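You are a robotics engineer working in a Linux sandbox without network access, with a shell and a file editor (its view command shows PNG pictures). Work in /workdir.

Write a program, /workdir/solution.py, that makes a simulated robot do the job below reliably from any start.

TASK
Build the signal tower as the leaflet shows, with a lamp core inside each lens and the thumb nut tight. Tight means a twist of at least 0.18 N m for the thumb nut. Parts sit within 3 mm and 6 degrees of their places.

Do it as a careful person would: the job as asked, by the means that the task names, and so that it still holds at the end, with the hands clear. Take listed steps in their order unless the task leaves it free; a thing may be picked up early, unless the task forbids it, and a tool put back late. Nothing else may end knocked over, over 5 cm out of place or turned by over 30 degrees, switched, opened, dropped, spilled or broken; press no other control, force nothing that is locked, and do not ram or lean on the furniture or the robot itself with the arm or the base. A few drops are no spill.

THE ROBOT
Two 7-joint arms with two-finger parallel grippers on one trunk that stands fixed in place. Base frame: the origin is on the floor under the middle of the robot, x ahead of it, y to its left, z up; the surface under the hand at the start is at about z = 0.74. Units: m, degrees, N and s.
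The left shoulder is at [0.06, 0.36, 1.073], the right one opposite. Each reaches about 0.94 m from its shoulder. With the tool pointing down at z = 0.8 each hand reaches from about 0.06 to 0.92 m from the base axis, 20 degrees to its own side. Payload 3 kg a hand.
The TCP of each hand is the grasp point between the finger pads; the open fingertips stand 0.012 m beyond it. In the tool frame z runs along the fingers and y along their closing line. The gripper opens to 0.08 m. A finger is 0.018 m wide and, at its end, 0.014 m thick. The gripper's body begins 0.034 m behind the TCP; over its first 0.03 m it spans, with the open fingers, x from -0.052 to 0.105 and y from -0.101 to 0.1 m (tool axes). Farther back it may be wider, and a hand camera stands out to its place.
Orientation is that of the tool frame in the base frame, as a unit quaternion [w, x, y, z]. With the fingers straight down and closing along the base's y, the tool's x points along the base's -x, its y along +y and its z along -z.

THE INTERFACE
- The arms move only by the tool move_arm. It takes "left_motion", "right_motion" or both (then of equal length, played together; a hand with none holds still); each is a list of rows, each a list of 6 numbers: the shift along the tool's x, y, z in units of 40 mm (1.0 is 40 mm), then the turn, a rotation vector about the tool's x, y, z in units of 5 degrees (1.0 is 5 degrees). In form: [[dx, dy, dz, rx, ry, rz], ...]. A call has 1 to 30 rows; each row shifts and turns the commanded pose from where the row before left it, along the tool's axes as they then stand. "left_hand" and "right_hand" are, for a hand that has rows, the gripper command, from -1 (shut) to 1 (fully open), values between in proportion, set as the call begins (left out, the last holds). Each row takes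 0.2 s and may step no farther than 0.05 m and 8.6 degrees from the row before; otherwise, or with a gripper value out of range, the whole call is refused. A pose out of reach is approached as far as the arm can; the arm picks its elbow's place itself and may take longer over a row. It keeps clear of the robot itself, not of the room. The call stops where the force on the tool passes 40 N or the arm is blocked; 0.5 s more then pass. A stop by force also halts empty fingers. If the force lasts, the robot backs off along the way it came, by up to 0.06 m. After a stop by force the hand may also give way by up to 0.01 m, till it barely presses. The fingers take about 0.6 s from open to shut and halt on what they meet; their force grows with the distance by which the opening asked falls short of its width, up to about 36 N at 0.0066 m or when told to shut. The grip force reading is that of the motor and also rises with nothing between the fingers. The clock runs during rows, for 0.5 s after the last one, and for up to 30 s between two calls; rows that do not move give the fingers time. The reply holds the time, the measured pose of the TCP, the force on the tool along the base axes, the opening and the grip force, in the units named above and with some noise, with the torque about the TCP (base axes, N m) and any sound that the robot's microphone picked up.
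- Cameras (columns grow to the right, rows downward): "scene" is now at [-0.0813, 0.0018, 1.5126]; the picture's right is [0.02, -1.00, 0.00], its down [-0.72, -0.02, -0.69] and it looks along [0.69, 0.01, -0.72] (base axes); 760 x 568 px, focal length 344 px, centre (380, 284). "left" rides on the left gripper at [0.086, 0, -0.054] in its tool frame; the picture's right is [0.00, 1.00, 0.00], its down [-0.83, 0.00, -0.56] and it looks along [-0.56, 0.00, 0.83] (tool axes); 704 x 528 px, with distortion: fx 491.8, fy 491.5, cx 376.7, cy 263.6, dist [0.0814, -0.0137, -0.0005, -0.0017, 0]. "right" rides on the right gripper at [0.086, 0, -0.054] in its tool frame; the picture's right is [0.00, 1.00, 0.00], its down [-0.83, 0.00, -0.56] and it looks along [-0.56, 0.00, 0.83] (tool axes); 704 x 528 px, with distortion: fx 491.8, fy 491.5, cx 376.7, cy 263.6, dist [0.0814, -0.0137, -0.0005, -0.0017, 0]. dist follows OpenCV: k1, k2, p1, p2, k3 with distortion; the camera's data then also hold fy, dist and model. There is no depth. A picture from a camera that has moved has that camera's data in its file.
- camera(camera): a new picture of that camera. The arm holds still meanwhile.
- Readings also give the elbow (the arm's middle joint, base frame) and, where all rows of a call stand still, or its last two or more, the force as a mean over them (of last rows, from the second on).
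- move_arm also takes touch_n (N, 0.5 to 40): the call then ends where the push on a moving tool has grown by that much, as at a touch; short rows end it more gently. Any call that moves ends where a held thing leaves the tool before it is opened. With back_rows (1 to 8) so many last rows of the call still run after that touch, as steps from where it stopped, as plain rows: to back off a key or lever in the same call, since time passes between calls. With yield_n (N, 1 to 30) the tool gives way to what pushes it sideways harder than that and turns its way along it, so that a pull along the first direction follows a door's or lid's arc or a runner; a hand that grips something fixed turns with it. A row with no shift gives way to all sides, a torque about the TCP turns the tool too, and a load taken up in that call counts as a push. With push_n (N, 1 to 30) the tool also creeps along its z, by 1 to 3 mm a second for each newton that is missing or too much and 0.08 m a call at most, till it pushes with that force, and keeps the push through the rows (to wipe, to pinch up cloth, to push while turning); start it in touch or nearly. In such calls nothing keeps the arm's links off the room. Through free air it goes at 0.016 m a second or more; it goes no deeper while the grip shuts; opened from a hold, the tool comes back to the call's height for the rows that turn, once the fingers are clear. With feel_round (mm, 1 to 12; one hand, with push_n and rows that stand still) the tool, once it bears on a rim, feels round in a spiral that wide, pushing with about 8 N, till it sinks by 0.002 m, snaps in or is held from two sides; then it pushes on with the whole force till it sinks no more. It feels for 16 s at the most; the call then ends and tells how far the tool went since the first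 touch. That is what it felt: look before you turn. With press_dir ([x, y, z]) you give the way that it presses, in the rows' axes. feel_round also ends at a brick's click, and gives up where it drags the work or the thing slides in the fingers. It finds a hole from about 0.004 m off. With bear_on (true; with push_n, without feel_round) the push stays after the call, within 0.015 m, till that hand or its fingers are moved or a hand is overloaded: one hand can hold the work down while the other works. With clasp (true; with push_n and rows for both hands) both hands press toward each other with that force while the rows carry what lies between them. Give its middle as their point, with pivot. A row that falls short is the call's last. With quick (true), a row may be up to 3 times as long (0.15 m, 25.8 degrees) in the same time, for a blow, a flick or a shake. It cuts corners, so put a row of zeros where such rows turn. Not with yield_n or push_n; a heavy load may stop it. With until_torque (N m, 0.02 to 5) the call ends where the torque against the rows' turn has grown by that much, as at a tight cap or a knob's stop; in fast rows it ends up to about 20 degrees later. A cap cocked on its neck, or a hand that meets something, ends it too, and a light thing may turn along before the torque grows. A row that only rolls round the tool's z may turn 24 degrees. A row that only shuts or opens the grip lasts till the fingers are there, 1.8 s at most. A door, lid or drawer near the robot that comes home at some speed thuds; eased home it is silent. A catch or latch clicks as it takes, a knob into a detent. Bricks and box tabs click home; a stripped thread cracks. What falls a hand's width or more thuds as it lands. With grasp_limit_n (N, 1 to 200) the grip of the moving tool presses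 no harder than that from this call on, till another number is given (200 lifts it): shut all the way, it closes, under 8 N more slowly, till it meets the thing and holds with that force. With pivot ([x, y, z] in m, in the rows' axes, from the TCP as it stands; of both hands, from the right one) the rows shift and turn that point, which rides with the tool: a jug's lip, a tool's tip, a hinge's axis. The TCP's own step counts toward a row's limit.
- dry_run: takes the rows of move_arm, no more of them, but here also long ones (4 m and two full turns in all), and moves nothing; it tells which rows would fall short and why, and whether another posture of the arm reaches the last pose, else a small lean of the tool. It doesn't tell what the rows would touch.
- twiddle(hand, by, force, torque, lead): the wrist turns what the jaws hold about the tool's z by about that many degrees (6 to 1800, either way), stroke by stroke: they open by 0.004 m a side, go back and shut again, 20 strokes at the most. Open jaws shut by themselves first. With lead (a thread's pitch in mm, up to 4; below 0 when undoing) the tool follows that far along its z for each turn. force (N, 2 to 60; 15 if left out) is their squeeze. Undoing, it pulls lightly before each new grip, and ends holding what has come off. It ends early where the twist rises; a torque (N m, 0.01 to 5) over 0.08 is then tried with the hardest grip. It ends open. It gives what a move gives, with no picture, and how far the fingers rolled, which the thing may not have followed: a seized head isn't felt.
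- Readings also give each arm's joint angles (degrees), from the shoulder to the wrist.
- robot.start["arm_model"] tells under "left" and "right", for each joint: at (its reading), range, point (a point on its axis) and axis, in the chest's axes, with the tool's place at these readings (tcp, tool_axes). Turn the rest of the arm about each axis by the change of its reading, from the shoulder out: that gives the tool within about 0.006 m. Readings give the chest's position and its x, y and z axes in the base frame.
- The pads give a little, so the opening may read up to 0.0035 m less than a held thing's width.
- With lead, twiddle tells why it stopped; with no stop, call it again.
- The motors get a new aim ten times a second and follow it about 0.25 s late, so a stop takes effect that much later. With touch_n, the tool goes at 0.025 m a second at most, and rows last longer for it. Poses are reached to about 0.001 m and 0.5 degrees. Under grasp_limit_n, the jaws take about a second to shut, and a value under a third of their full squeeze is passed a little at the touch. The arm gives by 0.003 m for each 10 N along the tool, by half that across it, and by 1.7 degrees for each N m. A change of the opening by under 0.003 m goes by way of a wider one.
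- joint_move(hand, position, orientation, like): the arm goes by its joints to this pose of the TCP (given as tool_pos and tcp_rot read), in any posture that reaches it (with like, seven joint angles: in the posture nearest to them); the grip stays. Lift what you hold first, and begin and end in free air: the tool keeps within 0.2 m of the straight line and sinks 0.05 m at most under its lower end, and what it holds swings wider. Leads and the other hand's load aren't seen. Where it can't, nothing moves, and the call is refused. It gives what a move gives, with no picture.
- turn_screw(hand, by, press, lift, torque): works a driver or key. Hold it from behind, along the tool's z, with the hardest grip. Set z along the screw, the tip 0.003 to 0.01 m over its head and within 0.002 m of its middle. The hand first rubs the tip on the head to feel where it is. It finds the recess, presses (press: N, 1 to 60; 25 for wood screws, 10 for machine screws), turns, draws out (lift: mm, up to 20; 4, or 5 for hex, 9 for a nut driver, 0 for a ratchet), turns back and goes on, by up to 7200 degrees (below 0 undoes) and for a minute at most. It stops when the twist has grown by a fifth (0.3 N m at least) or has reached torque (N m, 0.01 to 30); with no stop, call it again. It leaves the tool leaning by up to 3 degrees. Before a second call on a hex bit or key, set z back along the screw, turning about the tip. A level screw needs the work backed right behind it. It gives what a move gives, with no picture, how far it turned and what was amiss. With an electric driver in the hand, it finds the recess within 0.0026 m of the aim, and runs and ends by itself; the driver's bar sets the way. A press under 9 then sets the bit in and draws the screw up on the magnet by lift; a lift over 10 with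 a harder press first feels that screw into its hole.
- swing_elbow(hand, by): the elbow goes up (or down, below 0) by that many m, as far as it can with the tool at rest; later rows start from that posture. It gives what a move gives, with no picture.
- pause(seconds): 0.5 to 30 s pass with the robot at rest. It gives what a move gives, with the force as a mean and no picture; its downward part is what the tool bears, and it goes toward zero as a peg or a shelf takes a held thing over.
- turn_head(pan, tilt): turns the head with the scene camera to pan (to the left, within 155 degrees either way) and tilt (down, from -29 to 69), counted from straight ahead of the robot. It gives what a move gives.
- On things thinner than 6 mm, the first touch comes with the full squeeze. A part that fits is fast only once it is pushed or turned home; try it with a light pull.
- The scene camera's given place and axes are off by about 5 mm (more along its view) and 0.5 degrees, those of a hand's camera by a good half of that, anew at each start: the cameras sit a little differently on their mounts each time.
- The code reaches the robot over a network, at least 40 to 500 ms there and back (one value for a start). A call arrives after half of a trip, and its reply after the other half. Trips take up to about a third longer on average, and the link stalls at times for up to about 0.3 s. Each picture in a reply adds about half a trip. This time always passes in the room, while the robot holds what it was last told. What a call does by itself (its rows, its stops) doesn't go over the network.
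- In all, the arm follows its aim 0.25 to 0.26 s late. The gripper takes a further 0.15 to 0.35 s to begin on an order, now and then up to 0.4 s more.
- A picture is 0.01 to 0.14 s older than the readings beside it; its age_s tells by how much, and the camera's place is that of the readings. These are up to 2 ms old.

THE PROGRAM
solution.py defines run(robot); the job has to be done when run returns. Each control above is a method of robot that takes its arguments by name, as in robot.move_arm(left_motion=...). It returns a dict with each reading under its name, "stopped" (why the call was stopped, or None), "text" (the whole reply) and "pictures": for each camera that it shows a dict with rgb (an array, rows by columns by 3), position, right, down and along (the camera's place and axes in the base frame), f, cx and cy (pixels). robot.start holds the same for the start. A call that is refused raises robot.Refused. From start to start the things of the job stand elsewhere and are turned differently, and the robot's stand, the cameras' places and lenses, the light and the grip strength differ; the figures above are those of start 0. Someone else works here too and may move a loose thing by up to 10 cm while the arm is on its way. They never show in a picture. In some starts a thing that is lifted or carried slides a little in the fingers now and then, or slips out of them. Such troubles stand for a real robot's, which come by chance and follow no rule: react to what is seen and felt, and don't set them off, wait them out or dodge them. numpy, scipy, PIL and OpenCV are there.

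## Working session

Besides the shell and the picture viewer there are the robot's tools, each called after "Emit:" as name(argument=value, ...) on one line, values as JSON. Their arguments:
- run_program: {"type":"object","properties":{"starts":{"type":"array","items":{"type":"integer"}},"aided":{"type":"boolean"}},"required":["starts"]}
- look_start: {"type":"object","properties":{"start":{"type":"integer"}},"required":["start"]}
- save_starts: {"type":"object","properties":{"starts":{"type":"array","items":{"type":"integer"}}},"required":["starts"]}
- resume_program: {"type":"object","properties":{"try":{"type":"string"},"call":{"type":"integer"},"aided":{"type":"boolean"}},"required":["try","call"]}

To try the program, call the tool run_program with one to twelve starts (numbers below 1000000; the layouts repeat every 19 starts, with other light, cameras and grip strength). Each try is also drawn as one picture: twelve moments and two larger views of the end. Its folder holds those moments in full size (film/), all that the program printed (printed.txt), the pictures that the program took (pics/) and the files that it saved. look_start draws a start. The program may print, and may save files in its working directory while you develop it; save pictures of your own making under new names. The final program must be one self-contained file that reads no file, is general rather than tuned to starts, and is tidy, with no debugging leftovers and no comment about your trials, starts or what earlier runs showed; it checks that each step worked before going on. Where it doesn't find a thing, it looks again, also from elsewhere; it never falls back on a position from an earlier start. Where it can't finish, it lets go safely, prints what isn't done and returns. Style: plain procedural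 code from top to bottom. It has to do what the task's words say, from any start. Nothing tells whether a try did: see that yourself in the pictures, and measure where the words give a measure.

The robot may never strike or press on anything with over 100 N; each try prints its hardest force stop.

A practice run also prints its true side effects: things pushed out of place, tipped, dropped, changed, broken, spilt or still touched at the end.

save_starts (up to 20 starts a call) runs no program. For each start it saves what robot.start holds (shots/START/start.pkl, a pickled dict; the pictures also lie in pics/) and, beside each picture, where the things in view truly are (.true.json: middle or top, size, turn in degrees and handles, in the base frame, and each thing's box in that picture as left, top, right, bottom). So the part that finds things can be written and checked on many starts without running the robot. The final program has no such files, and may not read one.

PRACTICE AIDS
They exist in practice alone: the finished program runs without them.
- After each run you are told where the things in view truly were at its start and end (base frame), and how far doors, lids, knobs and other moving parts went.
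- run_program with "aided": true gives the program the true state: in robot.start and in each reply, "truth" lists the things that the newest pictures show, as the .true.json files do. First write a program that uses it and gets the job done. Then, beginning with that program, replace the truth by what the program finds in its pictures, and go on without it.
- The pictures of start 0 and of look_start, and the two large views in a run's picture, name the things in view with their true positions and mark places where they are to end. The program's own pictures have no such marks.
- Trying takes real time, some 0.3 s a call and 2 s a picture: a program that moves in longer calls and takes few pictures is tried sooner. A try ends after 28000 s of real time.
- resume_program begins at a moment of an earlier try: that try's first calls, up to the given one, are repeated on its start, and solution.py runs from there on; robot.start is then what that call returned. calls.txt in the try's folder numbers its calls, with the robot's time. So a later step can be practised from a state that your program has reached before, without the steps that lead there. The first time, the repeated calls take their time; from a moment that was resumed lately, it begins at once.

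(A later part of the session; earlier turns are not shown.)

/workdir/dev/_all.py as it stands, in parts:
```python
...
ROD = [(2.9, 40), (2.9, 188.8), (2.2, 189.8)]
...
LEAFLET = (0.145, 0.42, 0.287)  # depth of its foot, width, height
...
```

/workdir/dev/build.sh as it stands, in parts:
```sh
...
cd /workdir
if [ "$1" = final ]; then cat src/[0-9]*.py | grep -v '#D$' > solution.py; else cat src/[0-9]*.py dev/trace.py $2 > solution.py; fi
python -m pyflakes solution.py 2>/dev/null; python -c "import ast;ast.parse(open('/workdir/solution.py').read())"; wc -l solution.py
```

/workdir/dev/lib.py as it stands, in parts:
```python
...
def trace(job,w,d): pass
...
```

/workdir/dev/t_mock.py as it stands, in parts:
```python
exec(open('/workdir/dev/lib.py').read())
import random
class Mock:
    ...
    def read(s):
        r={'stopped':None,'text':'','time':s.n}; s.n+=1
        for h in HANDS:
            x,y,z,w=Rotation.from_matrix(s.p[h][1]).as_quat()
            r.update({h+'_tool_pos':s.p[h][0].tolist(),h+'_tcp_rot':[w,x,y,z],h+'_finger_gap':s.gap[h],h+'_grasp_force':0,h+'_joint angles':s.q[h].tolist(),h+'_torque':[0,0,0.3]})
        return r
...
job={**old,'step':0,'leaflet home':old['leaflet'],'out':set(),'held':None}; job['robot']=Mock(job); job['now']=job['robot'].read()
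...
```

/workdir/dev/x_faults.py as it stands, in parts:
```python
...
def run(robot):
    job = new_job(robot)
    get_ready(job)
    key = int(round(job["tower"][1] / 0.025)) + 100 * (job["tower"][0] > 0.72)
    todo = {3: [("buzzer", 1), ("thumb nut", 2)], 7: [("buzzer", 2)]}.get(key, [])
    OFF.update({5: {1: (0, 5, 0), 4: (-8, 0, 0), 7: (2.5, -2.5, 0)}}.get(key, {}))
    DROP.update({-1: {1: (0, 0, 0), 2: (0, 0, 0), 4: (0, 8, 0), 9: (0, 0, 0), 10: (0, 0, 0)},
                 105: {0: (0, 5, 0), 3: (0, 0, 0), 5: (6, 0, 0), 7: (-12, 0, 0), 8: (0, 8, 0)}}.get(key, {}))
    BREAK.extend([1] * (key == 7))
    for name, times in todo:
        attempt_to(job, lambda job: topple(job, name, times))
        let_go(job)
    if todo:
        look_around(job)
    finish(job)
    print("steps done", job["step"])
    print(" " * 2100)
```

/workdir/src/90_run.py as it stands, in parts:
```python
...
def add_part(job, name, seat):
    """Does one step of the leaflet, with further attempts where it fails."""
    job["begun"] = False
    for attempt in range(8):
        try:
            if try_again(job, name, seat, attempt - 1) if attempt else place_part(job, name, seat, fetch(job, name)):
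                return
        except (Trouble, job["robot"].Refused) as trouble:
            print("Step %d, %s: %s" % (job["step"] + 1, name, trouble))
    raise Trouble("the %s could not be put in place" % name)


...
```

Emit:
run_program(starts=[7,18,8,2,1])

```text
start 7: the program crashed; ended at 57 s after 30 calls; force stops 0; side effects: none; picture: runs/018_start7/film.png
truly, at the start (base frame, m): lamp core middle [0.727, 0.027, 0.752], turned 32.0 degrees; green lens middle [0.497, -0.11, 0.755], turned 109.0 degrees; divider disc middle [0.607, -0.166, 0.747], turned 119.0 degrees; lamp core middle [0.499, 0.339, 0.752], turned -130.0 degrees; orange lens middle [0.501, 0.091, 0.755], turned 109.0 degrees; divider disc middle [0.607, 0.298, 0.747], turned 119.0 degrees; lamp core middle [0.684, 0.208, 0.752], turned -18.0 degrees; red lens middle [0.614, -0.283, 0.755], turned 8.0 degrees; buzzer middle [0.614, -0.049, 0.752], turned 31.0 degrees; top cover middle [0.606, 0.164, 0.747], turned -168.0 degrees; thumb nut middle [0.707, -0.177, 0.748], turned 99.0 degrees; leaflet middle [0.849, 0.133, 0.883], turned -93.0 degrees
truly, at the end (base frame, m): lamp core middle [0.727, 0.027, 0.752], turned 32.0 degrees; green lens middle [0.497, -0.11, 0.755], turned 109.0 degrees; divider disc middle [0.607, -0.166, 0.747], turned 119.0 degrees; lamp core middle [0.499, 0.339, 0.752], turned -130.0 degrees; orange lens middle [0.501, 0.091, 0.755], turned 109.0 degrees; divider disc middle [0.607, 0.298, 0.747], turned 119.0 degrees; lamp core middle [0.684, 0.208, 0.752], turned -18.0 degrees; red lens middle [0.614, -0.283, 0.755], turned 8.0 degrees; buzzer middle [0.614, -0.049, 0.752], turned 31.0 degrees; top cover middle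 [0.606, 0.164, 0.747], turned -168.0 degrees; thumb nut middle [0.707, -0.177, 0.748], turned 99.0 degrees; leaflet middle [0.849, 0.133, 0.883], turned -93.0 degrees; black lead middle [0.571, 0.494, 0.743]; white lead middle [0.571, 0.602, 0.743]; black plug middle [0.683, 0.521, 0.747], turned -90.0 degrees; black plug middle [0.683, 0.467, 0.747], turned -90.0 degrees
=[648.7, 73.9, 957.0] hd=-114 ln=-0.1 gap=80.0 F=[-0.3, -0.3, 0.9] T=-0.07 q=[26, 40, 14, 78, -10, 63, -25]   
    46.0 move r n=15 p=[646.7, 74.2, 983.5] hd=-33 ln=29.8 gap=80.0 F=[0.0, -0.1, -0.1] T=-0.04 q=[30, 35, 15, 86, -44, 61, -82] {'right_hand': 1.0}  
    47.2 move r n=3 p=[649.5, 75.9, 957.3] hd=-34 ln=30.1 gap=80.0 F=[-0.2, -0.3, -0.8] T=0.01 q=[31, 37, 14, 86, -46, 59, -80]   
    54.1 move r n=30 p=[646.3, 68.2, 982.1] hd=151 ln=-3.9 gap=80.0 F=[-0.6, -0.1, 0.0] T=0.05 q=[38, 37, -1, 78, -4, 65, 68] {'right_hand': 1.0}  
    55.7 move r n=5 p=[647.4, 73.8, 981.3] hd=127 ln=0.2 gap=80.0 F=[-0.5, -0.6, -0.3] T=-0.01 q=[39, 38, -3, 76, 2, 66, 89] {'right_hand': 1.0}  
    56.9 move r n=3 p=[647.4, 75.9, 956.2] hd=127 ln=-0.2 gap=80.0 F=[-0.1, -0.1, 0.5] T=0.02 q=[39, 39, -3, 78, 2, 62, 89]   
  56.9 CALIBRATED mount=[0.502, -0.406, -7.206, 1.82, 1.465, -4.584] foot=[648.555, 76.083, 739.509] quality=0.948
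  56.9 STOCK name=divider disc place=[0.607, 0.297, 0.741] seen={'divider disc': [1.0, 0.99], 'top cover': [1.0, 0.61]}
  56.9 STOCK name=divider disc place=[0.607, -0.165, 0.741] seen={'divider disc': [1.0, 1.0], 'top cover': [0.96, 0.9]}
  56.9 STOCK name=top cover place=[0.608, 0.162, 0.741] seen={'top cover': [0.99, 0.94], 'divider disc': [0.79, 0.74]}
  56.9 STOCK name=lamp core place=[0.686, 0.207, 0.741] seen={'lamp core': [0.97, 0.95]}
  56.9 STOCK name=orange lens place=[0.502, 0.089, 0.741] seen={'orange lens': [0.97, 0.64]}
  56.9 STOCK name=lamp core place=[0.728, 0.025, 0.741] seen={'lamp core': [0.96, 0.88, 0.88, 0.88]}
  56.9 STOCK name=green lens place=[0.497, -0.109, 0.741] seen={'green lens': [0.96]}
  56.9 STOCK name=buzzer place=[0.615, -0.048, 0.741] seen={'buzzer': [0.94, 0.83]}
  56.9 STOCK name=thumb nut place=[0.708, -0.176, 0.741] seen={'thumb nut': [0.93, 0.91]}
  56.9 STOCK name=red lens place=[0.616, -0.283, 0.741] seen={'red lens': [0.86, 0.75]}
  56.9 STOCK name=lamp core place=[0.5, 0.339, 0.741] seen={'lamp core': [0.8, 0.78]}
  56.9 LEAFLET merit=0.751 place=[0.778, 0.136, 0.741] sin=-0.044
Traceback (most recent call last):
  File "solution.py", line 1809, in run
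    BREAK.extend([1] * (key == 7))
                 ~~~~^~~~~~~~~~~~
TypeError: can't multiply sequence by non-int of type 'numpy.bool'

start 18: the program crashed; ended at 64 s after 30 calls; force stops 0; side effects: none; picture: runs/018_start18/film.png
truly, at the start (base frame, m): lamp core middle [0.744, 0.465, 0.752], turned -2.0 degrees; green lens middle [0.716, 0.04, 0.755], turned 132.0 degrees; divider disc middle [0.535, -0.065, 0.747], turned -82.0 degrees; lamp core middle [0.681, 0.321, 0.752], turned -170.0 degrees; orange lens middle [0.676, 0.225, 0.755], turned -167.0 degrees; divider disc middle [0.801, 0.329, 0.747], turned 124.0 degrees; lamp core middle [0.503, 0.115, 0.752], turned 153.0 degrees; red lens middle [0.512, 0.052, 0.755], turned -180.0 degrees; buzzer middle [0.654, -0.078, 0.752], turned 134.0 degrees; top cover middle [0.571, 0.245, 0.747], turned 97.0 degrees; thumb nut middle [0.729, -0.173, 0.748], turned 148.0 degrees; black plug middle [0.683, 0.517, 0.747], turned -90.0 degrees; leaflet middle [0.849, 0.022, 0.883], turned -89.0 degrees
truly, at the end (base frame, m): lamp core middle [0.744, 0.465, 0.752], turned -2.0 degrees; green lens middle [0.716, 0.04, 0.755], turned 132.0 degrees; divider disc middle [0.535, -0.065, 0.747], turned -82.0 degrees; lamp core middle [0.681, 0.321, 0.752], turned -170.0 degrees; orange lens middle [0.676, 0.225, 0.755], turned -167.0 degrees; divider disc middle [0.801, 0.329, 0.747], turned 124.0 degrees; lamp core middle [0.503, 0.115, 0.752], turned 153.0 degrees; red lens middle [0.512, 0.052, 0.755], turned -180.0 degrees; buzzer middle [0.654, -0.078, 0.752], turned 134.0 degrees; top cover middle [0.571, 0.245, 0.747], turned 97.0 degrees; thumb nut middle [0.729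, -0.173, 0.748], turned 148.0 degrees; leaflet middle [0.849, 0.022, 0.883], turned -89.0 degrees; black lead middle [0.571, 0.544, 0.743]; white lead middle [0.571, 0.652, 0.743]; black plug middle [0.683, 0.517, 0.747], turned -90.0 degrees; black plug middle [0.683, 0.571, 0.747], turned -90.0 degrees
648.7, 125.0, 954.6] hd=-111 ln=0.1 gap=79.9 F=[0.2, -0.1, -0.2] T=-0.01 q=[30, 48, 15, 65, -12, 69, -25]   
    51.2 move r n=15 p=[647.9, 125.2, 980.1] hd=-30 ln=29.6 gap=79.9 F=[0.4, 0.4, 0.6] T=0.02 q=[35, 42, 14, 75, -44, 64, -84] {'right_hand': 1.0}  
    52.7 move r n=3 p=[648.6, 125.0, 954.5] hd=-30 ln=30.3 gap=79.9 F=[-1.4, -0.3, 0.2] T=0.01 q=[36, 43, 14, 76, -45, 62, -82]   
    60.0 move r n=30 p=[649.7, 121.2, 980.1] hd=153 ln=-3.6 gap=79.9 F=[0.1, -0.2, -0.6] T=-0.03 q=[41, 46, -1, 64, -3, 71, 68] {'right_hand': 1.0}  
    61.9 move r n=5 p=[648.4, 125.3, 980.4] hd=129 ln=-0.0 gap=79.9 F=[-0.4, -1.2, 0.2] T=-0.01 q=[42, 46, -3, 63, 2, 71, 89] {'right_hand': 1.0}  
    63.3 move r n=3 p=[647.6, 125.1, 955.0] hd=130 ln=-0.0 gap=79.9 F=[0.2, 0.1, -0.2] T=0.0 q=[42, 47, -3, 65, 2, 68, 89]   
  63.3 CALIBRATED mount=[0.778, -2.101, -1.533, -5.695, -5.33, 3.984] foot=[647.319, 124.352, 739.664] quality=0.973
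  63.3 STOCK name=divider disc place=[0.535, -0.065, 0.74] seen={'divider disc': [1.0, 1.0], 'top cover': [0.9, 0.74]}
  63.3 STOCK name=divider disc place=[0.802, 0.329, 0.74] seen={'divider disc': [1.0, 0.94], 'top cover': [0.99, 0.95]}
  63.3 STOCK name=top cover place=[0.571, 0.246, 0.74] seen={'top cover': [0.99, 0.98], 'divider disc': [0.76, 0.76]}
  63.3 STOCK name=thumb nut place=[0.729, -0.174, 0.74] seen={'thumb nut': [0.95, 0.88]}
  63.3 STOCK name=red lens place=[0.513, 0.051, 0.74] seen={'red lens': [0.95, 0.93, 0.55]}
  63.3 STOCK name=lamp core place=[0.746, 0.466, 0.74] seen={'lamp core': [0.95, 0.92]}
  63.3 STOCK name=lamp core place=[0.682, 0.321, 0.74] seen={'lamp core': [0.95, 0.94]}
  63.3 STOCK name=orange lens place=[0.678, 0.225, 0.74] seen={'orange lens': [0.94, 0.93]}
  63.3 STOCK name=lamp core place=[0.504, 0.115, 0.74] seen={'lamp core': [0.94, 0.86]}
  63.3 STOCK name=buzzer place=[0.654, -0.078, 0.74] seen={'buzzer': [0.93, 0.84]}
  63.3 STOCK name=green lens place=[0.716, 0.04, 0.74] seen={'green lens': [0.86, 0.73, 0.67, 0.61]}
  63.3 LEAFLET merit=0.761 place=[0.774, 0.021, 0.74] sin=0.017
Traceback (most recent call last):
  File "solution.py", line 1809, in run
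    BREAK.extend([1] * (key == 7))
                 ~~~~^~~~~~~~~~~~
TypeError: can't multiply sequence by non-int of type 'numpy.bool'

start 8: the program crashed; ended at 61 s after 30 calls; force stops 0; side effects: none; picture: runs/018_start8/film.png
truly, at the start (base frame, m): lamp core middle [0.493, 0.081, 0.752], turned 43.0 degrees; green lens middle [0.568, 0.144, 0.755], turned -165.0 degrees; divider disc middle [0.64, -0.098, 0.747], turned -108.0 degrees; lamp core middle [0.672, 0.316, 0.752], turned 142.0 degrees; orange lens middle [0.765, 0.494, 0.755], turned -52.0 degrees; divider disc middle [0.58, 0.362, 0.747], turned -64.0 degrees; lamp core middle [0.719, 0.246, 0.752], turned 160.0 degrees; red lens middle [0.648, 0.045, 0.755], turned 57.0 degrees; buzzer middle [0.557, -0.072, 0.752], turned -145.0 degrees; top cover middle [0.596, 0.257, 0.747], turned 44.0 degrees; thumb nut middle [0.678, -0.024, 0.748], turned -34.0 degrees; black lead middle [0.571, 0.594, 0.743]
truly, at the end (base frame, m): lamp core middle [0.493, 0.081, 0.752], turned 43.0 degrees; green lens middle [0.568, 0.144, 0.755], turned -165.0 degrees; divider disc middle [0.64, -0.098, 0.747], turned -108.0 degrees; lamp core middle [0.672, 0.316, 0.752], turned 142.0 degrees; orange lens middle [0.765, 0.494, 0.755], turned -52.0 degrees; divider disc middle [0.58, 0.362, 0.747], turned -64.0 degrees; lamp core middle [0.719, 0.246, 0.752], turned 160.0 degrees; red lens middle [0.648, 0.045, 0.755], turned 57.0 degrees; buzzer middle [0.557, -0.072, 0.752], turned -145.0 degrees; top cover middle [0.596, 0.257, 0.747], turned 44.0 degrees; thumb nut middle [0.678, -0.024, 0.748], turned -34.0 degrees; leaflet middle [0.859, 0.136, 0.883], turned -90.0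 degrees; black lead middle [0.571, 0.594, 0.743]; white lead middle [0.571, 0.702, 0.743]; black plug middle [0.683, 0.567, 0.747], turned -90.0 degrees; black plug middle [0.682, 0.621, 0.747], turned -90.0 degrees
n=3 p=[648.1, 174.5, 954.4] hd=-18 ln=14.8 gap=79.9 F=[-1.0, 0.5, -1.2] T=-0.04 q=[34, 52, 18, 61, -30, 65, -105]   
    48.0 move r n=7 p=[648.4, 175.0, 980.2] hd=-28 ln=30.0 gap=79.9 F=[-0.1, -0.2, 0.1] T=0.0 q=[42, 49, 10, 62, -40, 67, -89] {'right_hand': 1.0}  
    49.3 move r n=3 p=[648.6, 174.8, 954.4] hd=-28 ln=30.1 gap=79.9 F=[0.5, -0.5, 0.0] T=-0.03 q=[42, 51, 10, 62, -41, 65, -87]   
    56.5 move r n=30 p=[633.9, 175.0, 980.5] hd=153 ln=11.0 gap=79.9 F=[-0.1, 0.0, 0.5] T=-0.02 q=[37, 45, 5, 68, 14, 60, 59] {'right_hand': 1.0}  
    59.1 move r n=9 p=[648.4, 174.3, 980.6] hd=102 ln=30.0 gap=79.9 F=[0.5, -0.4, 0.2] T=-0.02 q=[36, 45, 3, 70, 31, 56, 100] {'right_hand': 1.0}  
    60.4 move r n=3 p=[646.9, 176.1, 955.2] hd=102 ln=29.9 gap=79.9 F=[-0.3, -0.1, 0.3] T=-0.03 q=[36, 46, 3, 71, 31, 53, 98]   
  60.4 CALIBRATED mount=[-2.918, 2.472, -1.574, 1.367, 0.052, 2.106] foot=[646.92, 175.789, 739.766] quality=0.971
  60.4 STOCK name=divider disc place=[0.639, -0.097, 0.74] seen={'divider disc': [1.0, 1.0], 'top cover': [0.89, 0.8]}
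  60.4 STOCK name=divider disc place=[0.58, 0.361, 0.74] seen={'divider disc': [1.0, 0.95], 'top cover': [0.98, 0.61]}
  60.4 STOCK name=top cover place=[0.595, 0.257, 0.74] seen={'top cover': [1.0, 0.99], 'divider disc': [0.76, 0.74]}
  60.4 STOCK name=lamp core place=[0.719, 0.245, 0.74] seen={'lamp core': [0.97, 0.96]}
  60.4 STOCK name=red lens place=[0.649, 0.044, 0.74] seen={'red lens': [0.96, 0.95, 0.94, 0.92]}
  60.4 STOCK name=lamp core place=[0.673, 0.316, 0.74] seen={'lamp core': [0.95, 0.92]}
  60.4 STOCK name=green lens place=[0.568, 0.144, 0.74] seen={'green lens': [0.94, 0.92]}
  60.4 STOCK name=orange lens place=[0.766, 0.495, 0.74] seen={'orange lens': [0.93, 0.9]}
  60.4 STOCK name=lamp core place=[0.494, 0.08, 0.74] seen={'lamp core': [0.93, 0.82]}
  60.4 STOCK name=thumb nut place=[0.677, -0.023, 0.74] seen={'thumb nut': [0.93, 0.92, 0.86]}
  60.4 STOCK name=buzzer place=[0.557, -0.071, 0.74] seen={'buzzer': [0.9, 0.89]}
  60.4 LEAFLET merit=0.78 place=[0.786, 0.135, 0.74] sin=0.0
Traceback (most recent call last):
  File "solution.py", line 1809, in run
    BREAK.extend([1] * (key == 7))
                 ~~~~^~~~~~~~~~~~
TypeError: can't multiply sequence by non-int of type 'numpy.bool'

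start 2: the program crashed; ended at 57 s after 30 calls; force stops 0; side effects: none; picture: runs/018_start2/film.png
truly, at the start (base frame, m): lamp core middle [0.523, 0.021, 0.752], turned 130.0 degrees; green lens middle [0.735, -0.26, 0.755], turned -19.0 degrees; divider disc middle [0.543, -0.256, 0.747], turned -81.0 degrees; lamp core middle [0.57, -0.19, 0.752], turned -31.0 degrees; orange lens middle [0.601, 0.274, 0.755], turned 5.0 degrees; divider disc middle [0.725, 0.194, 0.747], turned 40.0 degrees; lamp core middle [0.738, 0.028, 0.752], turned 44.0 degrees; red lens middle [0.724, -0.175, 0.755], turned 25.0 degrees; buzzer middle [0.664, 0.09, 0.752], turned 164.0 degrees; top cover middle [0.577, -0.091, 0.747], turned -74.0 degrees; thumb nut middle [0.588, -0.35, 0.748], turned -95.0 degrees
truly, at the end (base frame, m): lamp core middle [0.523, 0.021, 0.752], turned 130.0 degrees; green lens middle [0.735, -0.26, 0.755], turned -19.0 degrees; divider disc middle [0.543, -0.256, 0.747], turned -81.0 degrees; lamp core middle [0.57, -0.19, 0.752], turned -31.0 degrees; orange lens middle [0.601, 0.274, 0.755], turned 5.0 degrees; divider disc middle [0.725, 0.194, 0.747], turned 40.0 degrees; lamp core middle [0.738, 0.028, 0.752], turned 44.0 degrees; red lens middle [0.724, -0.175, 0.755], turned 25.0 degrees; buzzer middle [0.664, 0.09, 0.752], turned 164.0 degrees; top cover middle [0.577, -0.091, 0.747], turned -74.0 degrees; thumb nut middle [0.588, -0.35, 0.748], turned -95.0 degrees; leaflet middle [0.869, -0.025, 0.883], turned -90.0 degrees; black lead middle [0.571, 0.394, 0.743]; white lead middle [0.571, 0.502, 0.743]; black plug middle [0.683, 0.421, 0.747], turned -90.0 degrees; white plug middle [0.683, 0.475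, 0.747], turned -90.0 degrees
p=[649.2, -24.7, 954.3] hd=-120 ln=-0.1 gap=80.2 F=[-0.6, 0.0, -0.1] T=-0.01 q=[19, 30, 13, 95, -8, 56, -26]   
    46.1 move r n=15 p=[647.8, -26.3, 981.4] hd=-40 ln=30.0 gap=80.2 F=[0.3, 0.6, 0.4] T=0.01 q=[23, 25, 14, 101, -44, 56, -78] {'right_hand': 1.0}  
    47.3 move r n=3 p=[646.8, -25.1, 957.5] hd=-40 ln=30.0 gap=80.2 F=[0.0, 0.6, 0.1] T=0.01 q=[24, 27, 13, 101, -46, 54, -76]   
    54.0 move r n=30 p=[647.5, -28.5, 976.9] hd=145 ln=-3.4 gap=80.2 F=[0.0, 0.6, -0.5] T=0.01 q=[31, 27, -1, 95, -4, 58, 68] {'right_hand': 1.0}  
    55.6 move r n=5 p=[649.1, -24.7, 977.4] hd=120 ln=-0.0 gap=80.2 F=[0.0, 0.3, -0.1] T=0.03 q=[32, 27, -3, 94, 2, 58, 89] {'right_hand': 1.0}  
    56.8 move r n=3 p=[648.2, -26.1, 954.0] hd=120 ln=0.3 gap=80.2 F=[-0.2, -0.1, 0.0] T=0.0 q=[32, 29, -3, 96, 2, 56, 89]   
  56.8 CALIBRATED mount=[0.592, 0.06, 4.309, -0.23, 2.859, -3.527] foot=[648.303, -24.052, 739.075] quality=0.976
  56.8 STOCK name=divider disc place=[0.543, -0.255, 0.74] seen={'divider disc': [1.0, 1.0], 'top cover': [0.91, 0.79]}
  56.8 STOCK name=top cover place=[0.577, -0.09, 0.74] seen={'top cover': [0.99, 0.98], 'divider disc': [0.74, 0.74]}
  56.8 STOCK name=divider disc place=[0.726, 0.194, 0.74] seen={'divider disc': [0.99, 0.93], 'top cover': [0.93, 0.87]}
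  56.8 STOCK name=buzzer place=[0.665, 0.089, 0.74] seen={'buzzer': [0.95, 0.93, 0.83, 0.83]}
  56.8 STOCK name=lamp core place=[0.739, 0.029, 0.74] seen={'lamp core': [0.94, 0.93, 0.92, 0.68]}
  56.8 STOCK name=lamp core place=[0.523, 0.02, 0.74] seen={'lamp core': [0.94, 0.9, 0.88]}
  56.8 STOCK name=red lens place=[0.725, -0.174, 0.74] seen={'red lens': [0.92, 0.83]}
  56.8 STOCK name=orange lens place=[0.601, 0.274, 0.74] seen={'orange lens': [0.91, 0.75]}
  56.8 STOCK name=lamp core place=[0.571, -0.19, 0.74] seen={'lamp core': [0.91, 0.87]}
  56.8 STOCK name=green lens place=[0.736, -0.26, 0.74] seen={'green lens': [0.91, 0.65]}
  56.8 STOCK name=thumb nut place=[0.588, -0.35, 0.74] seen={'thumb nut': [0.89]}
  56.8 LEAFLET merit=0.75 place=[0.794, -0.025, 0.74] sin=0.0
Traceback (most recent call last):
  File "solution.py", line 1809, in run
    BREAK.extend([1] * (key == 7))
                 ~~~~^~~~~~~~~~~~
TypeError: can't multiply sequence by non-int of type 'numpy.bool'

start 1: the program crashed; ended at 55 s after 30 calls; force stops 0; side effects: none; picture: runs/018_start1/film.png
truly, at the start (base frame, m): lamp core middle [0.707, 0.389, 0.752], turned -54.0 degrees; green lens middle [0.832, -0.103, 0.755], turned -32.0 degrees; divider disc middle [0.625, 0.009, 0.747], turned 104.0 degrees; lamp core middle [0.807, 0.384, 0.752], turned -34.0 degrees; orange lens middle [0.616, 0.09, 0.755], turned -23.0 degrees; divider disc middle [0.638, 0.311, 0.747], turned 70.0 degrees; lamp core middle [0.718, 0.048, 0.752], turned -137.0 degrees; red lens middle [0.826, 0.021, 0.755], turned 104.0 degrees; buzzer middle [0.711, -0.05, 0.752], turned 51.0 degrees; top cover middle [0.813, 0.215, 0.747], turned 21.0 degrees; thumb nut middle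 [0.828, 0.279, 0.748], turned -66.0 degrees
truly, at the end (base frame, m): lamp core middle [0.707, 0.389, 0.752], turned -54.0 degrees; green lens middle [0.832, -0.103, 0.755], turned -32.0 degrees; divider disc middle [0.625, 0.009, 0.747], turned 104.0 degrees; lamp core middle [0.807, 0.384, 0.752], turned -34.0 degrees; orange lens middle [0.616, 0.09, 0.755], turned -23.0 degrees; divider disc middle [0.638, 0.311, 0.747], turned 70.0 degrees; lamp core middle [0.718, 0.048, 0.752], turned -137.0 degrees; red lens middle [0.826, 0.021, 0.755], turned 104.0 degrees; buzzer middle [0.711, -0.05, 0.752], turned 51.0 degrees; top cover middle [0.813, 0.215, 0.747], turned 21.0 degrees; thumb nut middle [0.828, 0.279, 0.748], turned -66.0 degrees; leaflet middle [0.973, 0.144, 0.883], turned -90.0 degrees; black lead middle [0.671, 0.544, 0.743]; white lead middle [0.671, 0.652, 0.743]; black plug middle [0.783, 0.517, 0.747], turned -90.0 degrees
ln=29.9 gap=80.0 F=[0.0, 0.1, -0.8] T=0.02 q=[33, 55, 12, 54, -40, 58, -110] {'right_hand': 1.0}  
    44.8 move r n=3 p=[748.2, 125.7, 954.8] hd=-15 ln=29.9 gap=80.0 F=[0.6, 0.4, -1.1] T=0.04 q=[33, 57, 12, 54, -41, 57, -108]   
    51.5 move r n=30 p=[735.9, 122.3, 980.5] hd=147 ln=17.8 gap=80.0 F=[-0.4, -0.1, -0.3] T=0.01 q=[24, 55, 12, 53, 19, 60, 52] {'right_hand': 1.0}  
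    53.9 move r n=9 p=[748.3, 125.4, 980.4] hd=95 ln=44.7 gap=80.0 F=[0.1, 0.1, 0.4] T=-0.01 q=[21, 57, 13, 55, 37, 56, 95] {'right_hand': 1.0}  
    55.1 move r n=3 p=[748.1, 126.0, 955.5] hd=95 ln=45.2 gap=80.0 F=[-0.6, 1.1, -0.2] T=0.01 q=[21, 58, 14, 55, 37, 54, 93]   
  55.1 CALIBRATED mount=[-0.89, -0.712, -7.02, 0.212, -4.69, 6.317] foot=[747.694, 124.973, 742.22] quality=0.935
  55.1 STOCK name=top cover place=[0.813, 0.214, 0.741] seen={'top cover': [1.0, 0.99], 'divider disc': [0.78, 0.76, 0.45]}
  55.1 STOCK name=divider disc place=[0.638, 0.311, 0.741] seen={'divider disc': [1.0, 0.95], 'top cover': [0.88, 0.79], 'buzzer': [0.85]}
  55.1 STOCK name=divider disc place=[0.624, 0.01, 0.741] seen={'divider disc': [0.99, 0.99, 0.98], 'top cover': [0.89, 0.89, 0.88, 0.87]}
  55.1 STOCK name=lamp core place=[0.707, 0.388, 0.741] seen={'lamp core': [0.96, 0.94]}
  55.1 STOCK name=orange lens place=[0.617, 0.091, 0.741] seen={'orange lens': [0.96, 0.96, 0.96, 0.8]}
  55.1 STOCK name=red lens place=[0.827, 0.022, 0.741] seen={'red lens': [0.96, 0.89, 0.88, 0.74]}
  55.1 STOCK name=lamp core place=[0.808, 0.384, 0.741] seen={'lamp core': [0.95, 0.95]}
  55.1 STOCK name=lamp core place=[0.719, 0.048, 0.741] seen={'lamp core': [0.95, 0.89, 0.89, 0.88]}
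  55.1 STOCK name=green lens place=[0.832, -0.103, 0.741] seen={'green lens': [0.92, 0.73, 0.67]}
  55.1 STOCK name=thumb nut place=[0.828, 0.279, 0.741] seen={'thumb nut': [0.9, 0.86]}
  55.1 STOCK name=buzzer place=[0.711, -0.049, 0.741] seen={'buzzer': [0.9, 0.86, 0.74]}
  55.1 STOCK name=lamp core place=[0.89, 0.342, 0.741] seen={'lamp core': [0.63]}
  55.1 LEAFLET merit=0.803 place=[0.898, 0.145, 0.741] sin=0.0
Traceback (most recent call last):
  File "solution.py", line 1809, in run
    BREAK.extend([1] * (key == 7))
                 ~~~~^~~~~~~~~~~~
TypeError: can't multiply sequence by non-int of type 'numpy.bool'
```

```bash
cd /workdir && python3 - <<'EOF'
s=open('dev/x_faults.py').read()
s=s.replace('key = int(round(job["tower"][1] / 0.025)) + 100 * (job["tower"][0] > 0.72)','key = int(round(job["tower"][1] / 0.025)) + 100 * int(job["tower"][0] > 0.72)')
open('dev/x_faults.py','w').write(s)
s=open('src/90_run.py').read()
s=s.replace('''        except (Trouble, job["robot"].Refused) as trouble:
            print("Step %d''','''        except Exception as trouble:
            blame(trouble)  #D
            print("Step %d''')
s=s.replace('''        except (Trouble, job["robot"].Refused) as trouble:
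            print("Getting''','''        except Exception as trouble:
            blame(trouble)  #D
            print("Getting''')
s=s.replace('''    except (Trouble, job["robot"].Refused) as trouble:
        print("Not done''','''    except Exception as trouble:
        blame(trouble)  #D
        print("Not done''')
open('src/90_run.py','w').write(s)
open('dev/trace.py','a').write('''

def blame(trouble):
    import traceback
    if not isinstance(trouble, Trouble):
        print("UNEXPECTED", traceback.format_exc())
''')
open('dev/lib.py','a').write('''def blame(t):
    if not isinstance(t,Trouble): raise t
''')
EOF
dev/build.sh dev dev/x_faults.py; python3 dev/t_mock.py 4 0.2 | tail -5 | cut -c1-150
```

```text
1826 solution.py
   plan top cover {'cost': np.float64(51.22), 'hand': 'left', 'name': 'top cover', 'heading': np.int64(170), 'lean': np.int64(15), 'aside': np.float64
Step 10, top cover: the top cover lies oddly in the hand
step 10 129
   plan thumb nut {'cost': np.float64(58.44), 'hand': 'left', 'name': 'thumb nut', 'heading': np.int64(100), 'lean': np.int64(0), 'aside': np.float64(
11 0.0
```

Emit:
run_program(starts=[7,18,8,2,1])

```text
start 7: the program ran to its end; ended at 1065 s after 447 calls; force stops 0; side effects: none; picture: runs/019_start7/film.png
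truly, at the start (base frame, m): lamp core middle [0.727, 0.027, 0.752], turned 32.0 degrees; green lens middle [0.497, -0.11, 0.755], turned 109.0 degrees; divider disc middle [0.607, -0.166, 0.747], turned 119.0 degrees; lamp core middle [0.499, 0.339, 0.752], turned -130.0 degrees; orange lens middle [0.501, 0.091, 0.755], turned 109.0 degrees; divider disc middle [0.607, 0.298, 0.747], turned 119.0 degrees; lamp core middle [0.684, 0.208, 0.752], turned -18.0 degrees; red lens middle [0.614, -0.283, 0.755], turned 8.0 degrees; buzzer middle [0.614, -0.049, 0.752], turned 31.0 degrees; top cover middle [0.606, 0.164, 0.747], turned -168.0 degrees; thumb nut middle [0.707, -0.177, 0.748], turned 99.0 degrees; leaflet middle [0.849, 0.133, 0.883], turned -93.0 degrees
truly, at the end (base frame, m): lamp core middle [0.648, 0.075, 0.865], turned 101.0 degrees; green lens middle [0.648, 0.076, 0.79], turned -42.0 degrees; divider disc middle [0.648, 0.076, 0.809], turned 138.0 degrees; orange lens middle [0.648, 0.075, 0.828], turned 109.0 degrees; divider disc middle [0.649, 0.075, 0.847], turned 65.0 degrees; red lens middle [0.648, 0.075, 0.865], turned 143.0 degrees; buzzer middle [0.647, 0.075, 0.89], turned 0.0 degrees; top cover middle [0.648, 0.075, 0.909], turned -53.0 degrees; thumb nut middle [0.648, 0.075, 0.924], turned 147.0 degrees; black lead middle [0.571, 0.494, 0.743]; grey t-shirt middle [0.515, -0.542, 0.75]; white lead middle [0.571, 0.602, 0.743]; black plug middle [0.683, 0.521, 0.747], turned -90.0 degrees; black plug middle [0.683, 0.467, 0.747], turned -90.0 degrees; white plug middle [0.682, 0.575, 0.747], turned -90.0 degrees; white plug middle [0.682, 0.629, 0.747], turned -90.0 degrees
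ln=-0.2 gap=42.7 F=[0.2, 0.7, -0.2] T=-0.01 q=[23, 40, 18, 78, -13, 64, -31] {'grasp_limit_n': 20.0, 'right_hand': 0.068}  
  1060.9 move r n=2 p=[647.5, 75.1, 980.2] hd=-106 ln=-0.2 gap=42.7 F=[0.3, 0.4, -0.1] T=0.01 q=[23, 39, 18, 76, -12, 66, -31]   
  1065.0 move r n=17 p=[450.4, -420.6, 1083.7] hd=180 ln=0.1 gap=42.7 F=[0.0, 0.1, 0.7] T=0.02 q=[-6, -27, -3, 144, -1, 63, -7]   
steps done 11

start 18: the program ran to its end; ended at 937 s after 395 calls; force stops 0; side effects: none; picture: runs/019_start18/film.png
truly, at the start (base frame, m): lamp core middle [0.744, 0.465, 0.752], turned -2.0 degrees; green lens middle [0.716, 0.04, 0.755], turned 132.0 degrees; divider disc middle [0.535, -0.065, 0.747], turned -82.0 degrees; lamp core middle [0.681, 0.321, 0.752], turned -170.0 degrees; orange lens middle [0.676, 0.225, 0.755], turned -167.0 degrees; divider disc middle [0.801, 0.329, 0.747], turned 124.0 degrees; lamp core middle [0.503, 0.115, 0.752], turned 153.0 degrees; red lens middle [0.512, 0.052, 0.755], turned -180.0 degrees; buzzer middle [0.654, -0.078, 0.752], turned 134.0 degrees; top cover middle [0.571, 0.245, 0.747], turned 97.0 degrees; thumb nut middle [0.729, -0.173, 0.748], turned 148.0 degrees; black plug middle [0.683, 0.517, 0.747], turned -90.0 degrees; leaflet middle [0.849, 0.022, 0.883], turned -89.0 degrees
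truly, at the end (base frame, m): green lens middle [0.648, 0.125, 0.79], turned -118.0 degrees; divider disc middle [0.648, 0.125, 0.846], turned -56.0 degrees; orange lens middle [0.648, 0.124, 0.828], turned 141.0 degrees; divider disc middle [0.648, 0.125, 0.809], turned 100.0 degrees; red lens middle [0.648, 0.125, 0.865], turned 23.0 degrees; buzzer middle [0.648, 0.126, 0.89], turned 138.0 degrees; top cover middle [0.648, 0.125, 0.909], turned 60.0 degrees; thumb nut middle [0.648, 0.125, 0.924], turned 94.0 degrees; grey t-shirt middle [0.515, -0.492, 0.75]; black lead middle [0.571, 0.544, 0.743]; white lead middle [0.571, 0.652, 0.743]; black plug middle [0.683, 0.517, 0.747], turned -90.0 degrees; black plug middle [0.683, 0.571, 0.747], turned -90.0 degrees; white plug middle [0.683, 0.625, 0.747], turned -90.0 degrees; white plug middle [0.683, 0.679, 0.747], turned -90.0 degrees
1 gap=43.0 F=[-0.8, -0.3, -0.2] T=0.0 q=[30, 48, 16, 64, -13, 70, -30] {'grasp_limit_n': 20.0, 'right_hand': 0.075}  
   931.6 move r n=2 p=[648.0, 125.2, 980.2] hd=-106 ln=0.1 gap=43.0 F=[-0.8, -0.7, 0.4] T=0.02 q=[30, 47, 16, 63, -12, 72, -30]   
   936.6 move r n=20 p=[450.3, -399.2, 1077.2] hd=-180 ln=-0.2 gap=43.0 F=[-0.8, 0.1, -0.6] T=-0.01 q=[-1, -28, -4, 146, -2, 62, -4]   
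steps done 11

start 8: the program ran to its end; ended at 992 s after 382 calls; force stops 0; side effects: none; picture: runs/019_start8/film.png
truly, at the start (base frame, m): lamp core middle [0.493, 0.081, 0.752], turned 43.0 degrees; green lens middle [0.568, 0.144, 0.755], turned -165.0 degrees; divider disc middle [0.64, -0.098, 0.747], turned -108.0 degrees; lamp core middle [0.672, 0.316, 0.752], turned 142.0 degrees; orange lens middle [0.765, 0.494, 0.755], turned -52.0 degrees; divider disc middle [0.58, 0.362, 0.747], turned -64.0 degrees; lamp core middle [0.719, 0.246, 0.752], turned 160.0 degrees; red lens middle [0.648, 0.045, 0.755], turned 57.0 degrees; buzzer middle [0.557, -0.072, 0.752], turned -145.0 degrees; top cover middle [0.596, 0.257, 0.747], turned 44.0 degrees; thumb nut middle [0.678, -0.024, 0.748], turned -34.0 degrees; black lead middle [0.571, 0.594, 0.743]
truly, at the end (base frame, m): green lens middle [0.648, 0.175, 0.79], turned 144.0 degrees; divider disc middle [0.648, 0.175, 0.809], turned -89.0 degrees; orange lens middle [0.648, 0.175, 0.828], turned 158.0 degrees; divider disc middle [0.648, 0.175, 0.847], turned -107.0 degrees; red lens middle [0.648, 0.175, 0.865], turned 103.0 degrees; buzzer middle [0.647, 0.175, 0.89], turned -141.0 degrees; top cover middle [0.648, 0.175, 0.909], turned 27.0 degrees; thumb nut middle [0.648, 0.175, 0.924], turned -167.0 degrees; grey t-shirt middle [0.515, -0.442, 0.75]; black lead middle [0.571, 0.594, 0.743]; white lead middle [0.571, 0.702, 0.743]; black plug middle [0.683, 0.567, 0.747], turned -90.0 degrees; black plug middle [0.682, 0.621, 0.747], turned -90.0 degrees; white plug middle [0.682, 0.675, 0.747], turned -90.0 degrees; white plug middle [0.682, 0.729,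 0.747], turned -90.0 degrees
 ln=-0.2 gap=42.7 F=[0.2, 0.3, 0.2] T=0.0 q=[-2, 20, 20, 111, -8, 51, -61] {'grasp_limit_n': 20.0, 'left_hand': 0.068}  
   988.5 move l n=2 p=[647.2, 174.6, 979.2] hd=96 ln=-0.2 gap=42.7 F=[0.2, -0.8, -0.1] T=0.0 q=[-2, 18, 21, 110, -8, 53, -61]   
   992.1 move l n=14 p=[448.5, 547.5, 1081.8] hd=-180 ln=-0.1 gap=42.7 F=[-0.3, -0.4, 0.0] T=-0.01 q=[-26, -21, 0, 139, 0, 62, -25]   
steps done 11

start 2: the program ran to its end; ended at 372 s after 169 calls; force stops 0; side effects: none; picture: runs/019_start2/film.png
truly, at the start (base frame, m): lamp core middle [0.523, 0.021, 0.752], turned 130.0 degrees; green lens middle [0.735, -0.26, 0.755], turned -19.0 degrees; divider disc middle [0.543, -0.256, 0.747], turned -81.0 degrees; lamp core middle [0.57, -0.19, 0.752], turned -31.0 degrees; orange lens middle [0.601, 0.274, 0.755], turned 5.0 degrees; divider disc middle [0.725, 0.194, 0.747], turned 40.0 degrees; lamp core middle [0.738, 0.028, 0.752], turned 44.0 degrees; red lens middle [0.724, -0.175, 0.755], turned 25.0 degrees; buzzer middle [0.664, 0.09, 0.752], turned 164.0 degrees; top cover middle [0.577, -0.091, 0.747], turned -74.0 degrees; thumb nut middle [0.588, -0.35, 0.748], turned -95.0 degrees
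truly, at the end (base frame, m): lamp core middle [0.523, 0.021, 0.752], turned 130.0 degrees; green lens middle [0.655, -0.033, 0.79], turned -172.0 degrees; divider disc middle [0.543, -0.256, 0.747], turned -81.0 degrees; lamp core middle [0.649, -0.026, 0.79], turned -26.0 degrees; orange lens middle [0.601, 0.274, 0.755], turned 5.0 degrees; divider disc middle [0.725, 0.194, 0.747], turned 40.0 degrees; lamp core middle [0.738, 0.028, 0.752], turned 44.0 degrees; red lens middle [0.724, -0.175, 0.755], turned 25.0 degrees; buzzer middle [0.664, 0.09, 0.752], turned 164.0 degrees; top cover middle [0.577, -0.091, 0.747], turned -74.0 degrees; thumb nut middle [0.588, -0.35, 0.748], turned -95.0 degrees; black lead middle [0.571, 0.394, 0.743]; white lead middle [0.571, 0.502, 0.743]; grey t-shirt middle [0.515, -0.642, 0.75]; black plug middle [0.683, 0.421, 0.747], turned -90.0 degrees; white plug middle [0.683, 0.475, 0.747], turned -90.0 degrees
ve r n=2 p=[621.0, -247.4, 1110.3] hd=-180 ln=14.6 gap=80.2 F=[-0.7, -0.3, 0.2] T=-0.02 q=[1, 12, 11, 95, 1, 88, 11]   
   369.7 move l n=9 p=[449.3, 446.7, 1080.1] hd=180 ln=-0.3 gap=79.9 F=[-0.7, 0.2, -0.5] T=0.02 q=[-17, -27, 4, 144, 2, 62, -14]   
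   372.3 move r n=10 p=[446.9, -475.7, 1077.8] hd=180 ln=0.1 gap=80.2 F=[0.4, 0.2, 0.1] T=-0.03 q=[-12, -25, -4, 144, -2, 62, -15]   
steps done 1

start 1: the program ran to its end; ended at 833 s after 361 calls; force stops 0; side effects: none; picture: runs/019_start1/film.png
truly, at the start (base frame, m): lamp core middle [0.707, 0.389, 0.752], turned -54.0 degrees; green lens middle [0.832, -0.103, 0.755], turned -32.0 degrees; divider disc middle [0.625, 0.009, 0.747], turned 104.0 degrees; lamp core middle [0.807, 0.384, 0.752], turned -34.0 degrees; orange lens middle [0.616, 0.09, 0.755], turned -23.0 degrees; divider disc middle [0.638, 0.311, 0.747], turned 70.0 degrees; lamp core middle [0.718, 0.048, 0.752], turned -137.0 degrees; red lens middle [0.826, 0.021, 0.755], turned 104.0 degrees; buzzer middle [0.711, -0.05, 0.752], turned 51.0 degrees; top cover middle [0.813, 0.215, 0.747], turned 21.0 degrees; thumb nut middle [0.828, 0.279, 0.748], turned -66.0 degrees
truly, at the end (base frame, m): lamp core middle [0.746, 0.184, 0.752], turned -67.0 degrees; green lens middle [0.748, 0.125, 0.79], turned -113.0 degrees; divider disc middle [0.748, 0.125, 0.809], turned 124.0 degrees; lamp core middle [0.747, 0.126, 0.828], turned -73.0 degrees; orange lens middle [0.747, 0.126, 0.828], turned -23.0 degrees; divider disc middle [0.828, 0.09, 0.747], turned 74.0 degrees; red lens middle [0.826, 0.021, 0.755], turned 104.0 degrees; buzzer middle [0.711, -0.05, 0.752], turned 51.0 degrees; top cover middle [0.818, 0.218, 0.747], turned 28.0 degrees; thumb nut middle [0.828, 0.279, 0.748], turned -66.0 degrees; grey t-shirt middle [0.615, -0.492, 0.75]; black lead middle [0.671, 0.544, 0.743]; white lead middle [0.671, 0.652, 0.743]
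7.1 move r n=2 p=[621.3, -136.0, 1110.6] hd=180 ln=15.1 gap=79.9 F=[-0.5, 1.1, 0.1] T=0.0 q=[6, 19, 17, 86, 1, 90, 22]   
   829.6 move l n=9 p=[448.6, 524.0, 1080.7] hd=180 ln=-0.3 gap=79.9 F=[1.2, 0.2, -0.2] T=0.0 q=[-62, -28, 36, 140, 18, 64, -38]   
   832.7 move r n=12 p=[449.3, -397.2, 1082.4] hd=180 ln=-0.1 gap=79.9 F=[-0.7, -0.2, 0.7] T=0.02 q=[-7, -28, 2, 145, 0, 63, -5]   
steps done 5
```

```bash
cd /workdir; cat > dev/log.sh <<'EOF'
#!/bin/bash
# log.sh RUNDIR [exclude-pattern]
grep -v "^  .* move \|^  .* join " runs/$1/printed.txt | grep -v "SETTLED\|STOCK\|ROD \|CALIB\|LEAFLET\|RESTING${2:+\\|$2}" | sed 's/np.float64//g; s/np.int64//g; s/ aside=0.0 roll=0//; s/ pose=0//; s/ release=False//; s/\(\.[0-9][0-9][0-9]\)[0-9]*/\1/g' | cut -c1-170 | grep -v "^ *$"
EOF
chmod +x dev/log.sh; echo "#### 2"; dev/log.sh 019_start2; echo "#### 1"; dev/log.sh 019_start1 "LAST LOOK"
```

```text
#### 2
===== step 0 lamp core
  56.5 PLAN LAMP CORE cost=43.233 hand=left name=lamp core heading=90 lean=0 goal heading=100 at=[0.571, -0.19, 0.739]
  85.1 LAST LOOK moved=[-0.523, -1.565, 0.776] scores=[0.95]
  96.0 IN HAND score=0.79 shift=[-0.002, 0.11, -1.481] tilt=0.103
 102.2 THREADED under tip=48.023
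 104.4 SEAT score=0.864 off=[0.656, -0.226, 0.462] tilt=0.249
===== step 1 green lens
 104.4 PLAN GREEN LENS cost=56.53 hand=right name=green lens heading=90 lean=62 goal heading=310 at=[0.736, -0.26, 0.739]
 115.6 LAST LOOK moved=[-0.329, 0.903, -1.128] scores=[0.94]
 131.4 IN HAND score=0.943 shift=[0.06, 0.051, -0.104] tilt=0.198
Step 2, green lens: INJECTED drop
 149.9 SEAT score=0.535 off=[6.472, -7.129, 1.235] tilt=3.239
Step 2, green lens: no green lens was found where a hand can take it
Step 2, green lens: no green lens was found where a hand can take it
Step 2, green lens: no green lens was found where a hand can take it
Step 2, green lens: no green lens was found where a hand can take it
Step 2, green lens: no green lens was found where a hand can take it
Step 2, green lens: no green lens was found where a hand can take it
Step 2, green lens: no green lens was found where a hand can take it
Not done: the green lens could not be put in place
steps done 1
#### 1
===== step 0 lamp core
  56.0 PLAN LAMP CORE cost=43.442 hand=left name=lamp core heading=140 lean=0 goal heading=120 at=[0.808, 0.384, 0.741]
  90.1 IN HAND score=0.906 shift=[-0.232, -0.063, 0.327] tilt=0.041
Step 1, lamp core: INJECTED drop
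 103.5 SEAT score=0.312 off=[0.145, -0.1, 112.018] tilt=1.82
 143.8 EXAMINED name=lamp core place=[0.779, 0.269, 0.741] scores={'lamp core': 0.891} tilt=90 heading=176.901 known=True
 143.8 PLAN LAMP CORE cost=130.292 hand=left name=lamp core heading=176.901 lean=0 angle=0 by ends=False release=0.0 at=[0.779, 0.269, 0.741]
 185.3 EXAMINED name=lamp core place=[0.646, 0.203, 0.741] scores={'lamp core': 0.837} tilt=90 heading=150.172 known=True
 185.3 PLAN LAMP CORE cost=60.235 hand=right name=lamp core heading=150.172 lean=-28 angle=0 by ends=False release=50.0 at=[0.646, 0.203, 0.741]
 241.7 EXAMINED name=lamp core place=[0.606, 0.171, 0.741] scores={'lamp core': 0.893} tilt=0 heading=0.0 known=True
 241.7 PLAN LAMP CORE cost=47.087 hand=left name=lamp core heading=230 lean=0 goal heading=120 at=[0.719, 0.048, 0.741]
 274.8 IN HAND score=0.906 shift=[0.097, -0.033, -0.1] tilt=-0.022
 279.2 THREADED under tip=53.198
 281.4 SEAT score=0.84 off=[0.225, 0.199, -0.085] tilt=0.029
===== step 1 green lens
 281.4 PLAN GREEN LENS cost=80.753 hand=right name=green lens heading=70 lean=62 goal heading=350 at=[0.832, -0.103, 0.741]
 310.3 IN HAND score=0.932 shift=[-0.51, 0.295, 0.541] tilt=0.111
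 318.3 IN HAND score=0.81 shift=[-0.011, -0.007, 0.019] tilt=0.042
 323.7 LENS DOWN over seat=-0.633
 326.6 SEAT score=0.849 off=[-0.613, 0.257, -1.5] tilt=0.462
===== step 2 divider disc
 326.6 PLAN DIVIDER DISC cost=55.077 hand=left name=divider disc heading=100 lean=0 goal heading=120 at=[0.624, 0.009, 0.741]
 351.2 IN HAND score=0.822 shift=[0.021, 0.029, 0.574] tilt=0.404
 356.2 THREADED under tip=46.086
 358.1 SEAT score=0.905 off=[0.647, -0.411, -0.134] tilt=0.371
===== step 3 lamp core
 358.1 PLAN LAMP CORE cost=47.11 hand=left name=lamp core heading=140 lean=0 goal heading=120 at=[0.708, 0.388, 0.741]
 373.1 IN HAND score=0.825 shift=[0.505, 0.043, -0.099] tilt=0.179
Step 4, lamp core: INJECTED drop
 387.2 SEAT score=0.2 off=[-0.089, -0.119, -0.103] tilt=0.069
 425.2 EXAMINED name=lamp core place=[0.747, 0.184, 0.741] scores={'lamp core': 0.894} tilt=0 heading=0.0 known=True
 425.2 PLAN LAMP CORE cost=48.694 hand=left name=lamp core heading=130 lean=15 goal heading=110 at=[0.606, 0.171, 0.741]
 450.1 IN HAND score=0.845 shift=[-0.434, -0.044, 0.241] tilt=0.084
 457.5 THREADED under tip=51.544
 459.6 SEAT score=0.79 off=[0.282, -0.021, 0.042] tilt=0.115
===== step 4 orange lens
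 459.6 PLAN ORANGE LENS cost=44.541 hand=left name=orange lens heading=60 lean=62 goal heading=60 at=[0.617, 0.091, 0.741]
 480.3 IN HAND score=0.903 shift=[-1.54, 0.052, 0.915] tilt=0.04
 486.9 IN HAND score=0.837 shift=[-0.073, -0.012, 0.029] tilt=-0.02
 490.3 LENS DOWN over seat=-1.775
 493.5 SEAT score=0.955 off=[-0.893, -0.032, -1.302] tilt=0.626
===== step 5 divider disc
 493.5 PLAN DIVIDER DISC cost=46.38 hand=left name=divider disc heading=140 lean=15 goal heading=110 at=[0.639, 0.311, 0.741]
Step 6, divider disc: the divider disc is no longer where it was
 543.6 EXAMINED name=divider disc place=[0.698, 0.312, 0.741] scores={'divider disc': 0.900} tilt=0 heading=0.0 known=True
 543.6 PLAN DIVIDER DISC cost=47.521 hand=left name=divider disc heading=130 lean=15 goal heading=110 at=[0.698, 0.312, 0.741]
 568.0 IN HAND score=0.879 shift=[0.486, -0.074, 0.761] tilt=1.393
Step 6, divider disc: INJECTED drop
 581.7 SEAT score=0.378 off=[-0.118, -0.157, 1.823] tilt=1.7
 621.8 EXAMINED name=divider disc place=[0.829, 0.09, 0.741] scores={'divider disc': 0.995} tilt=0 heading=0.0 known=True
 621.8 PLAN DIVIDER DISC cost=120.637 hand=left name=divider disc heading=200 lean=0 goal heading=120 at=[0.813, 0.214, 0.741]
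Step 6, divider disc: no divider disc was found where a hand can take it
Step 6, divider disc: no divider disc was found where a hand can take it
Step 6, divider disc: no divider disc was found where a hand can take it
Step 6, divider disc: no divider disc was found where a hand can take it
Step 6, divider disc: no divider disc was found where a hand can take it
Step 6, divider disc: no divider disc was found where a hand can take it
Not done: the divider disc could not be put in place
steps done 5
```

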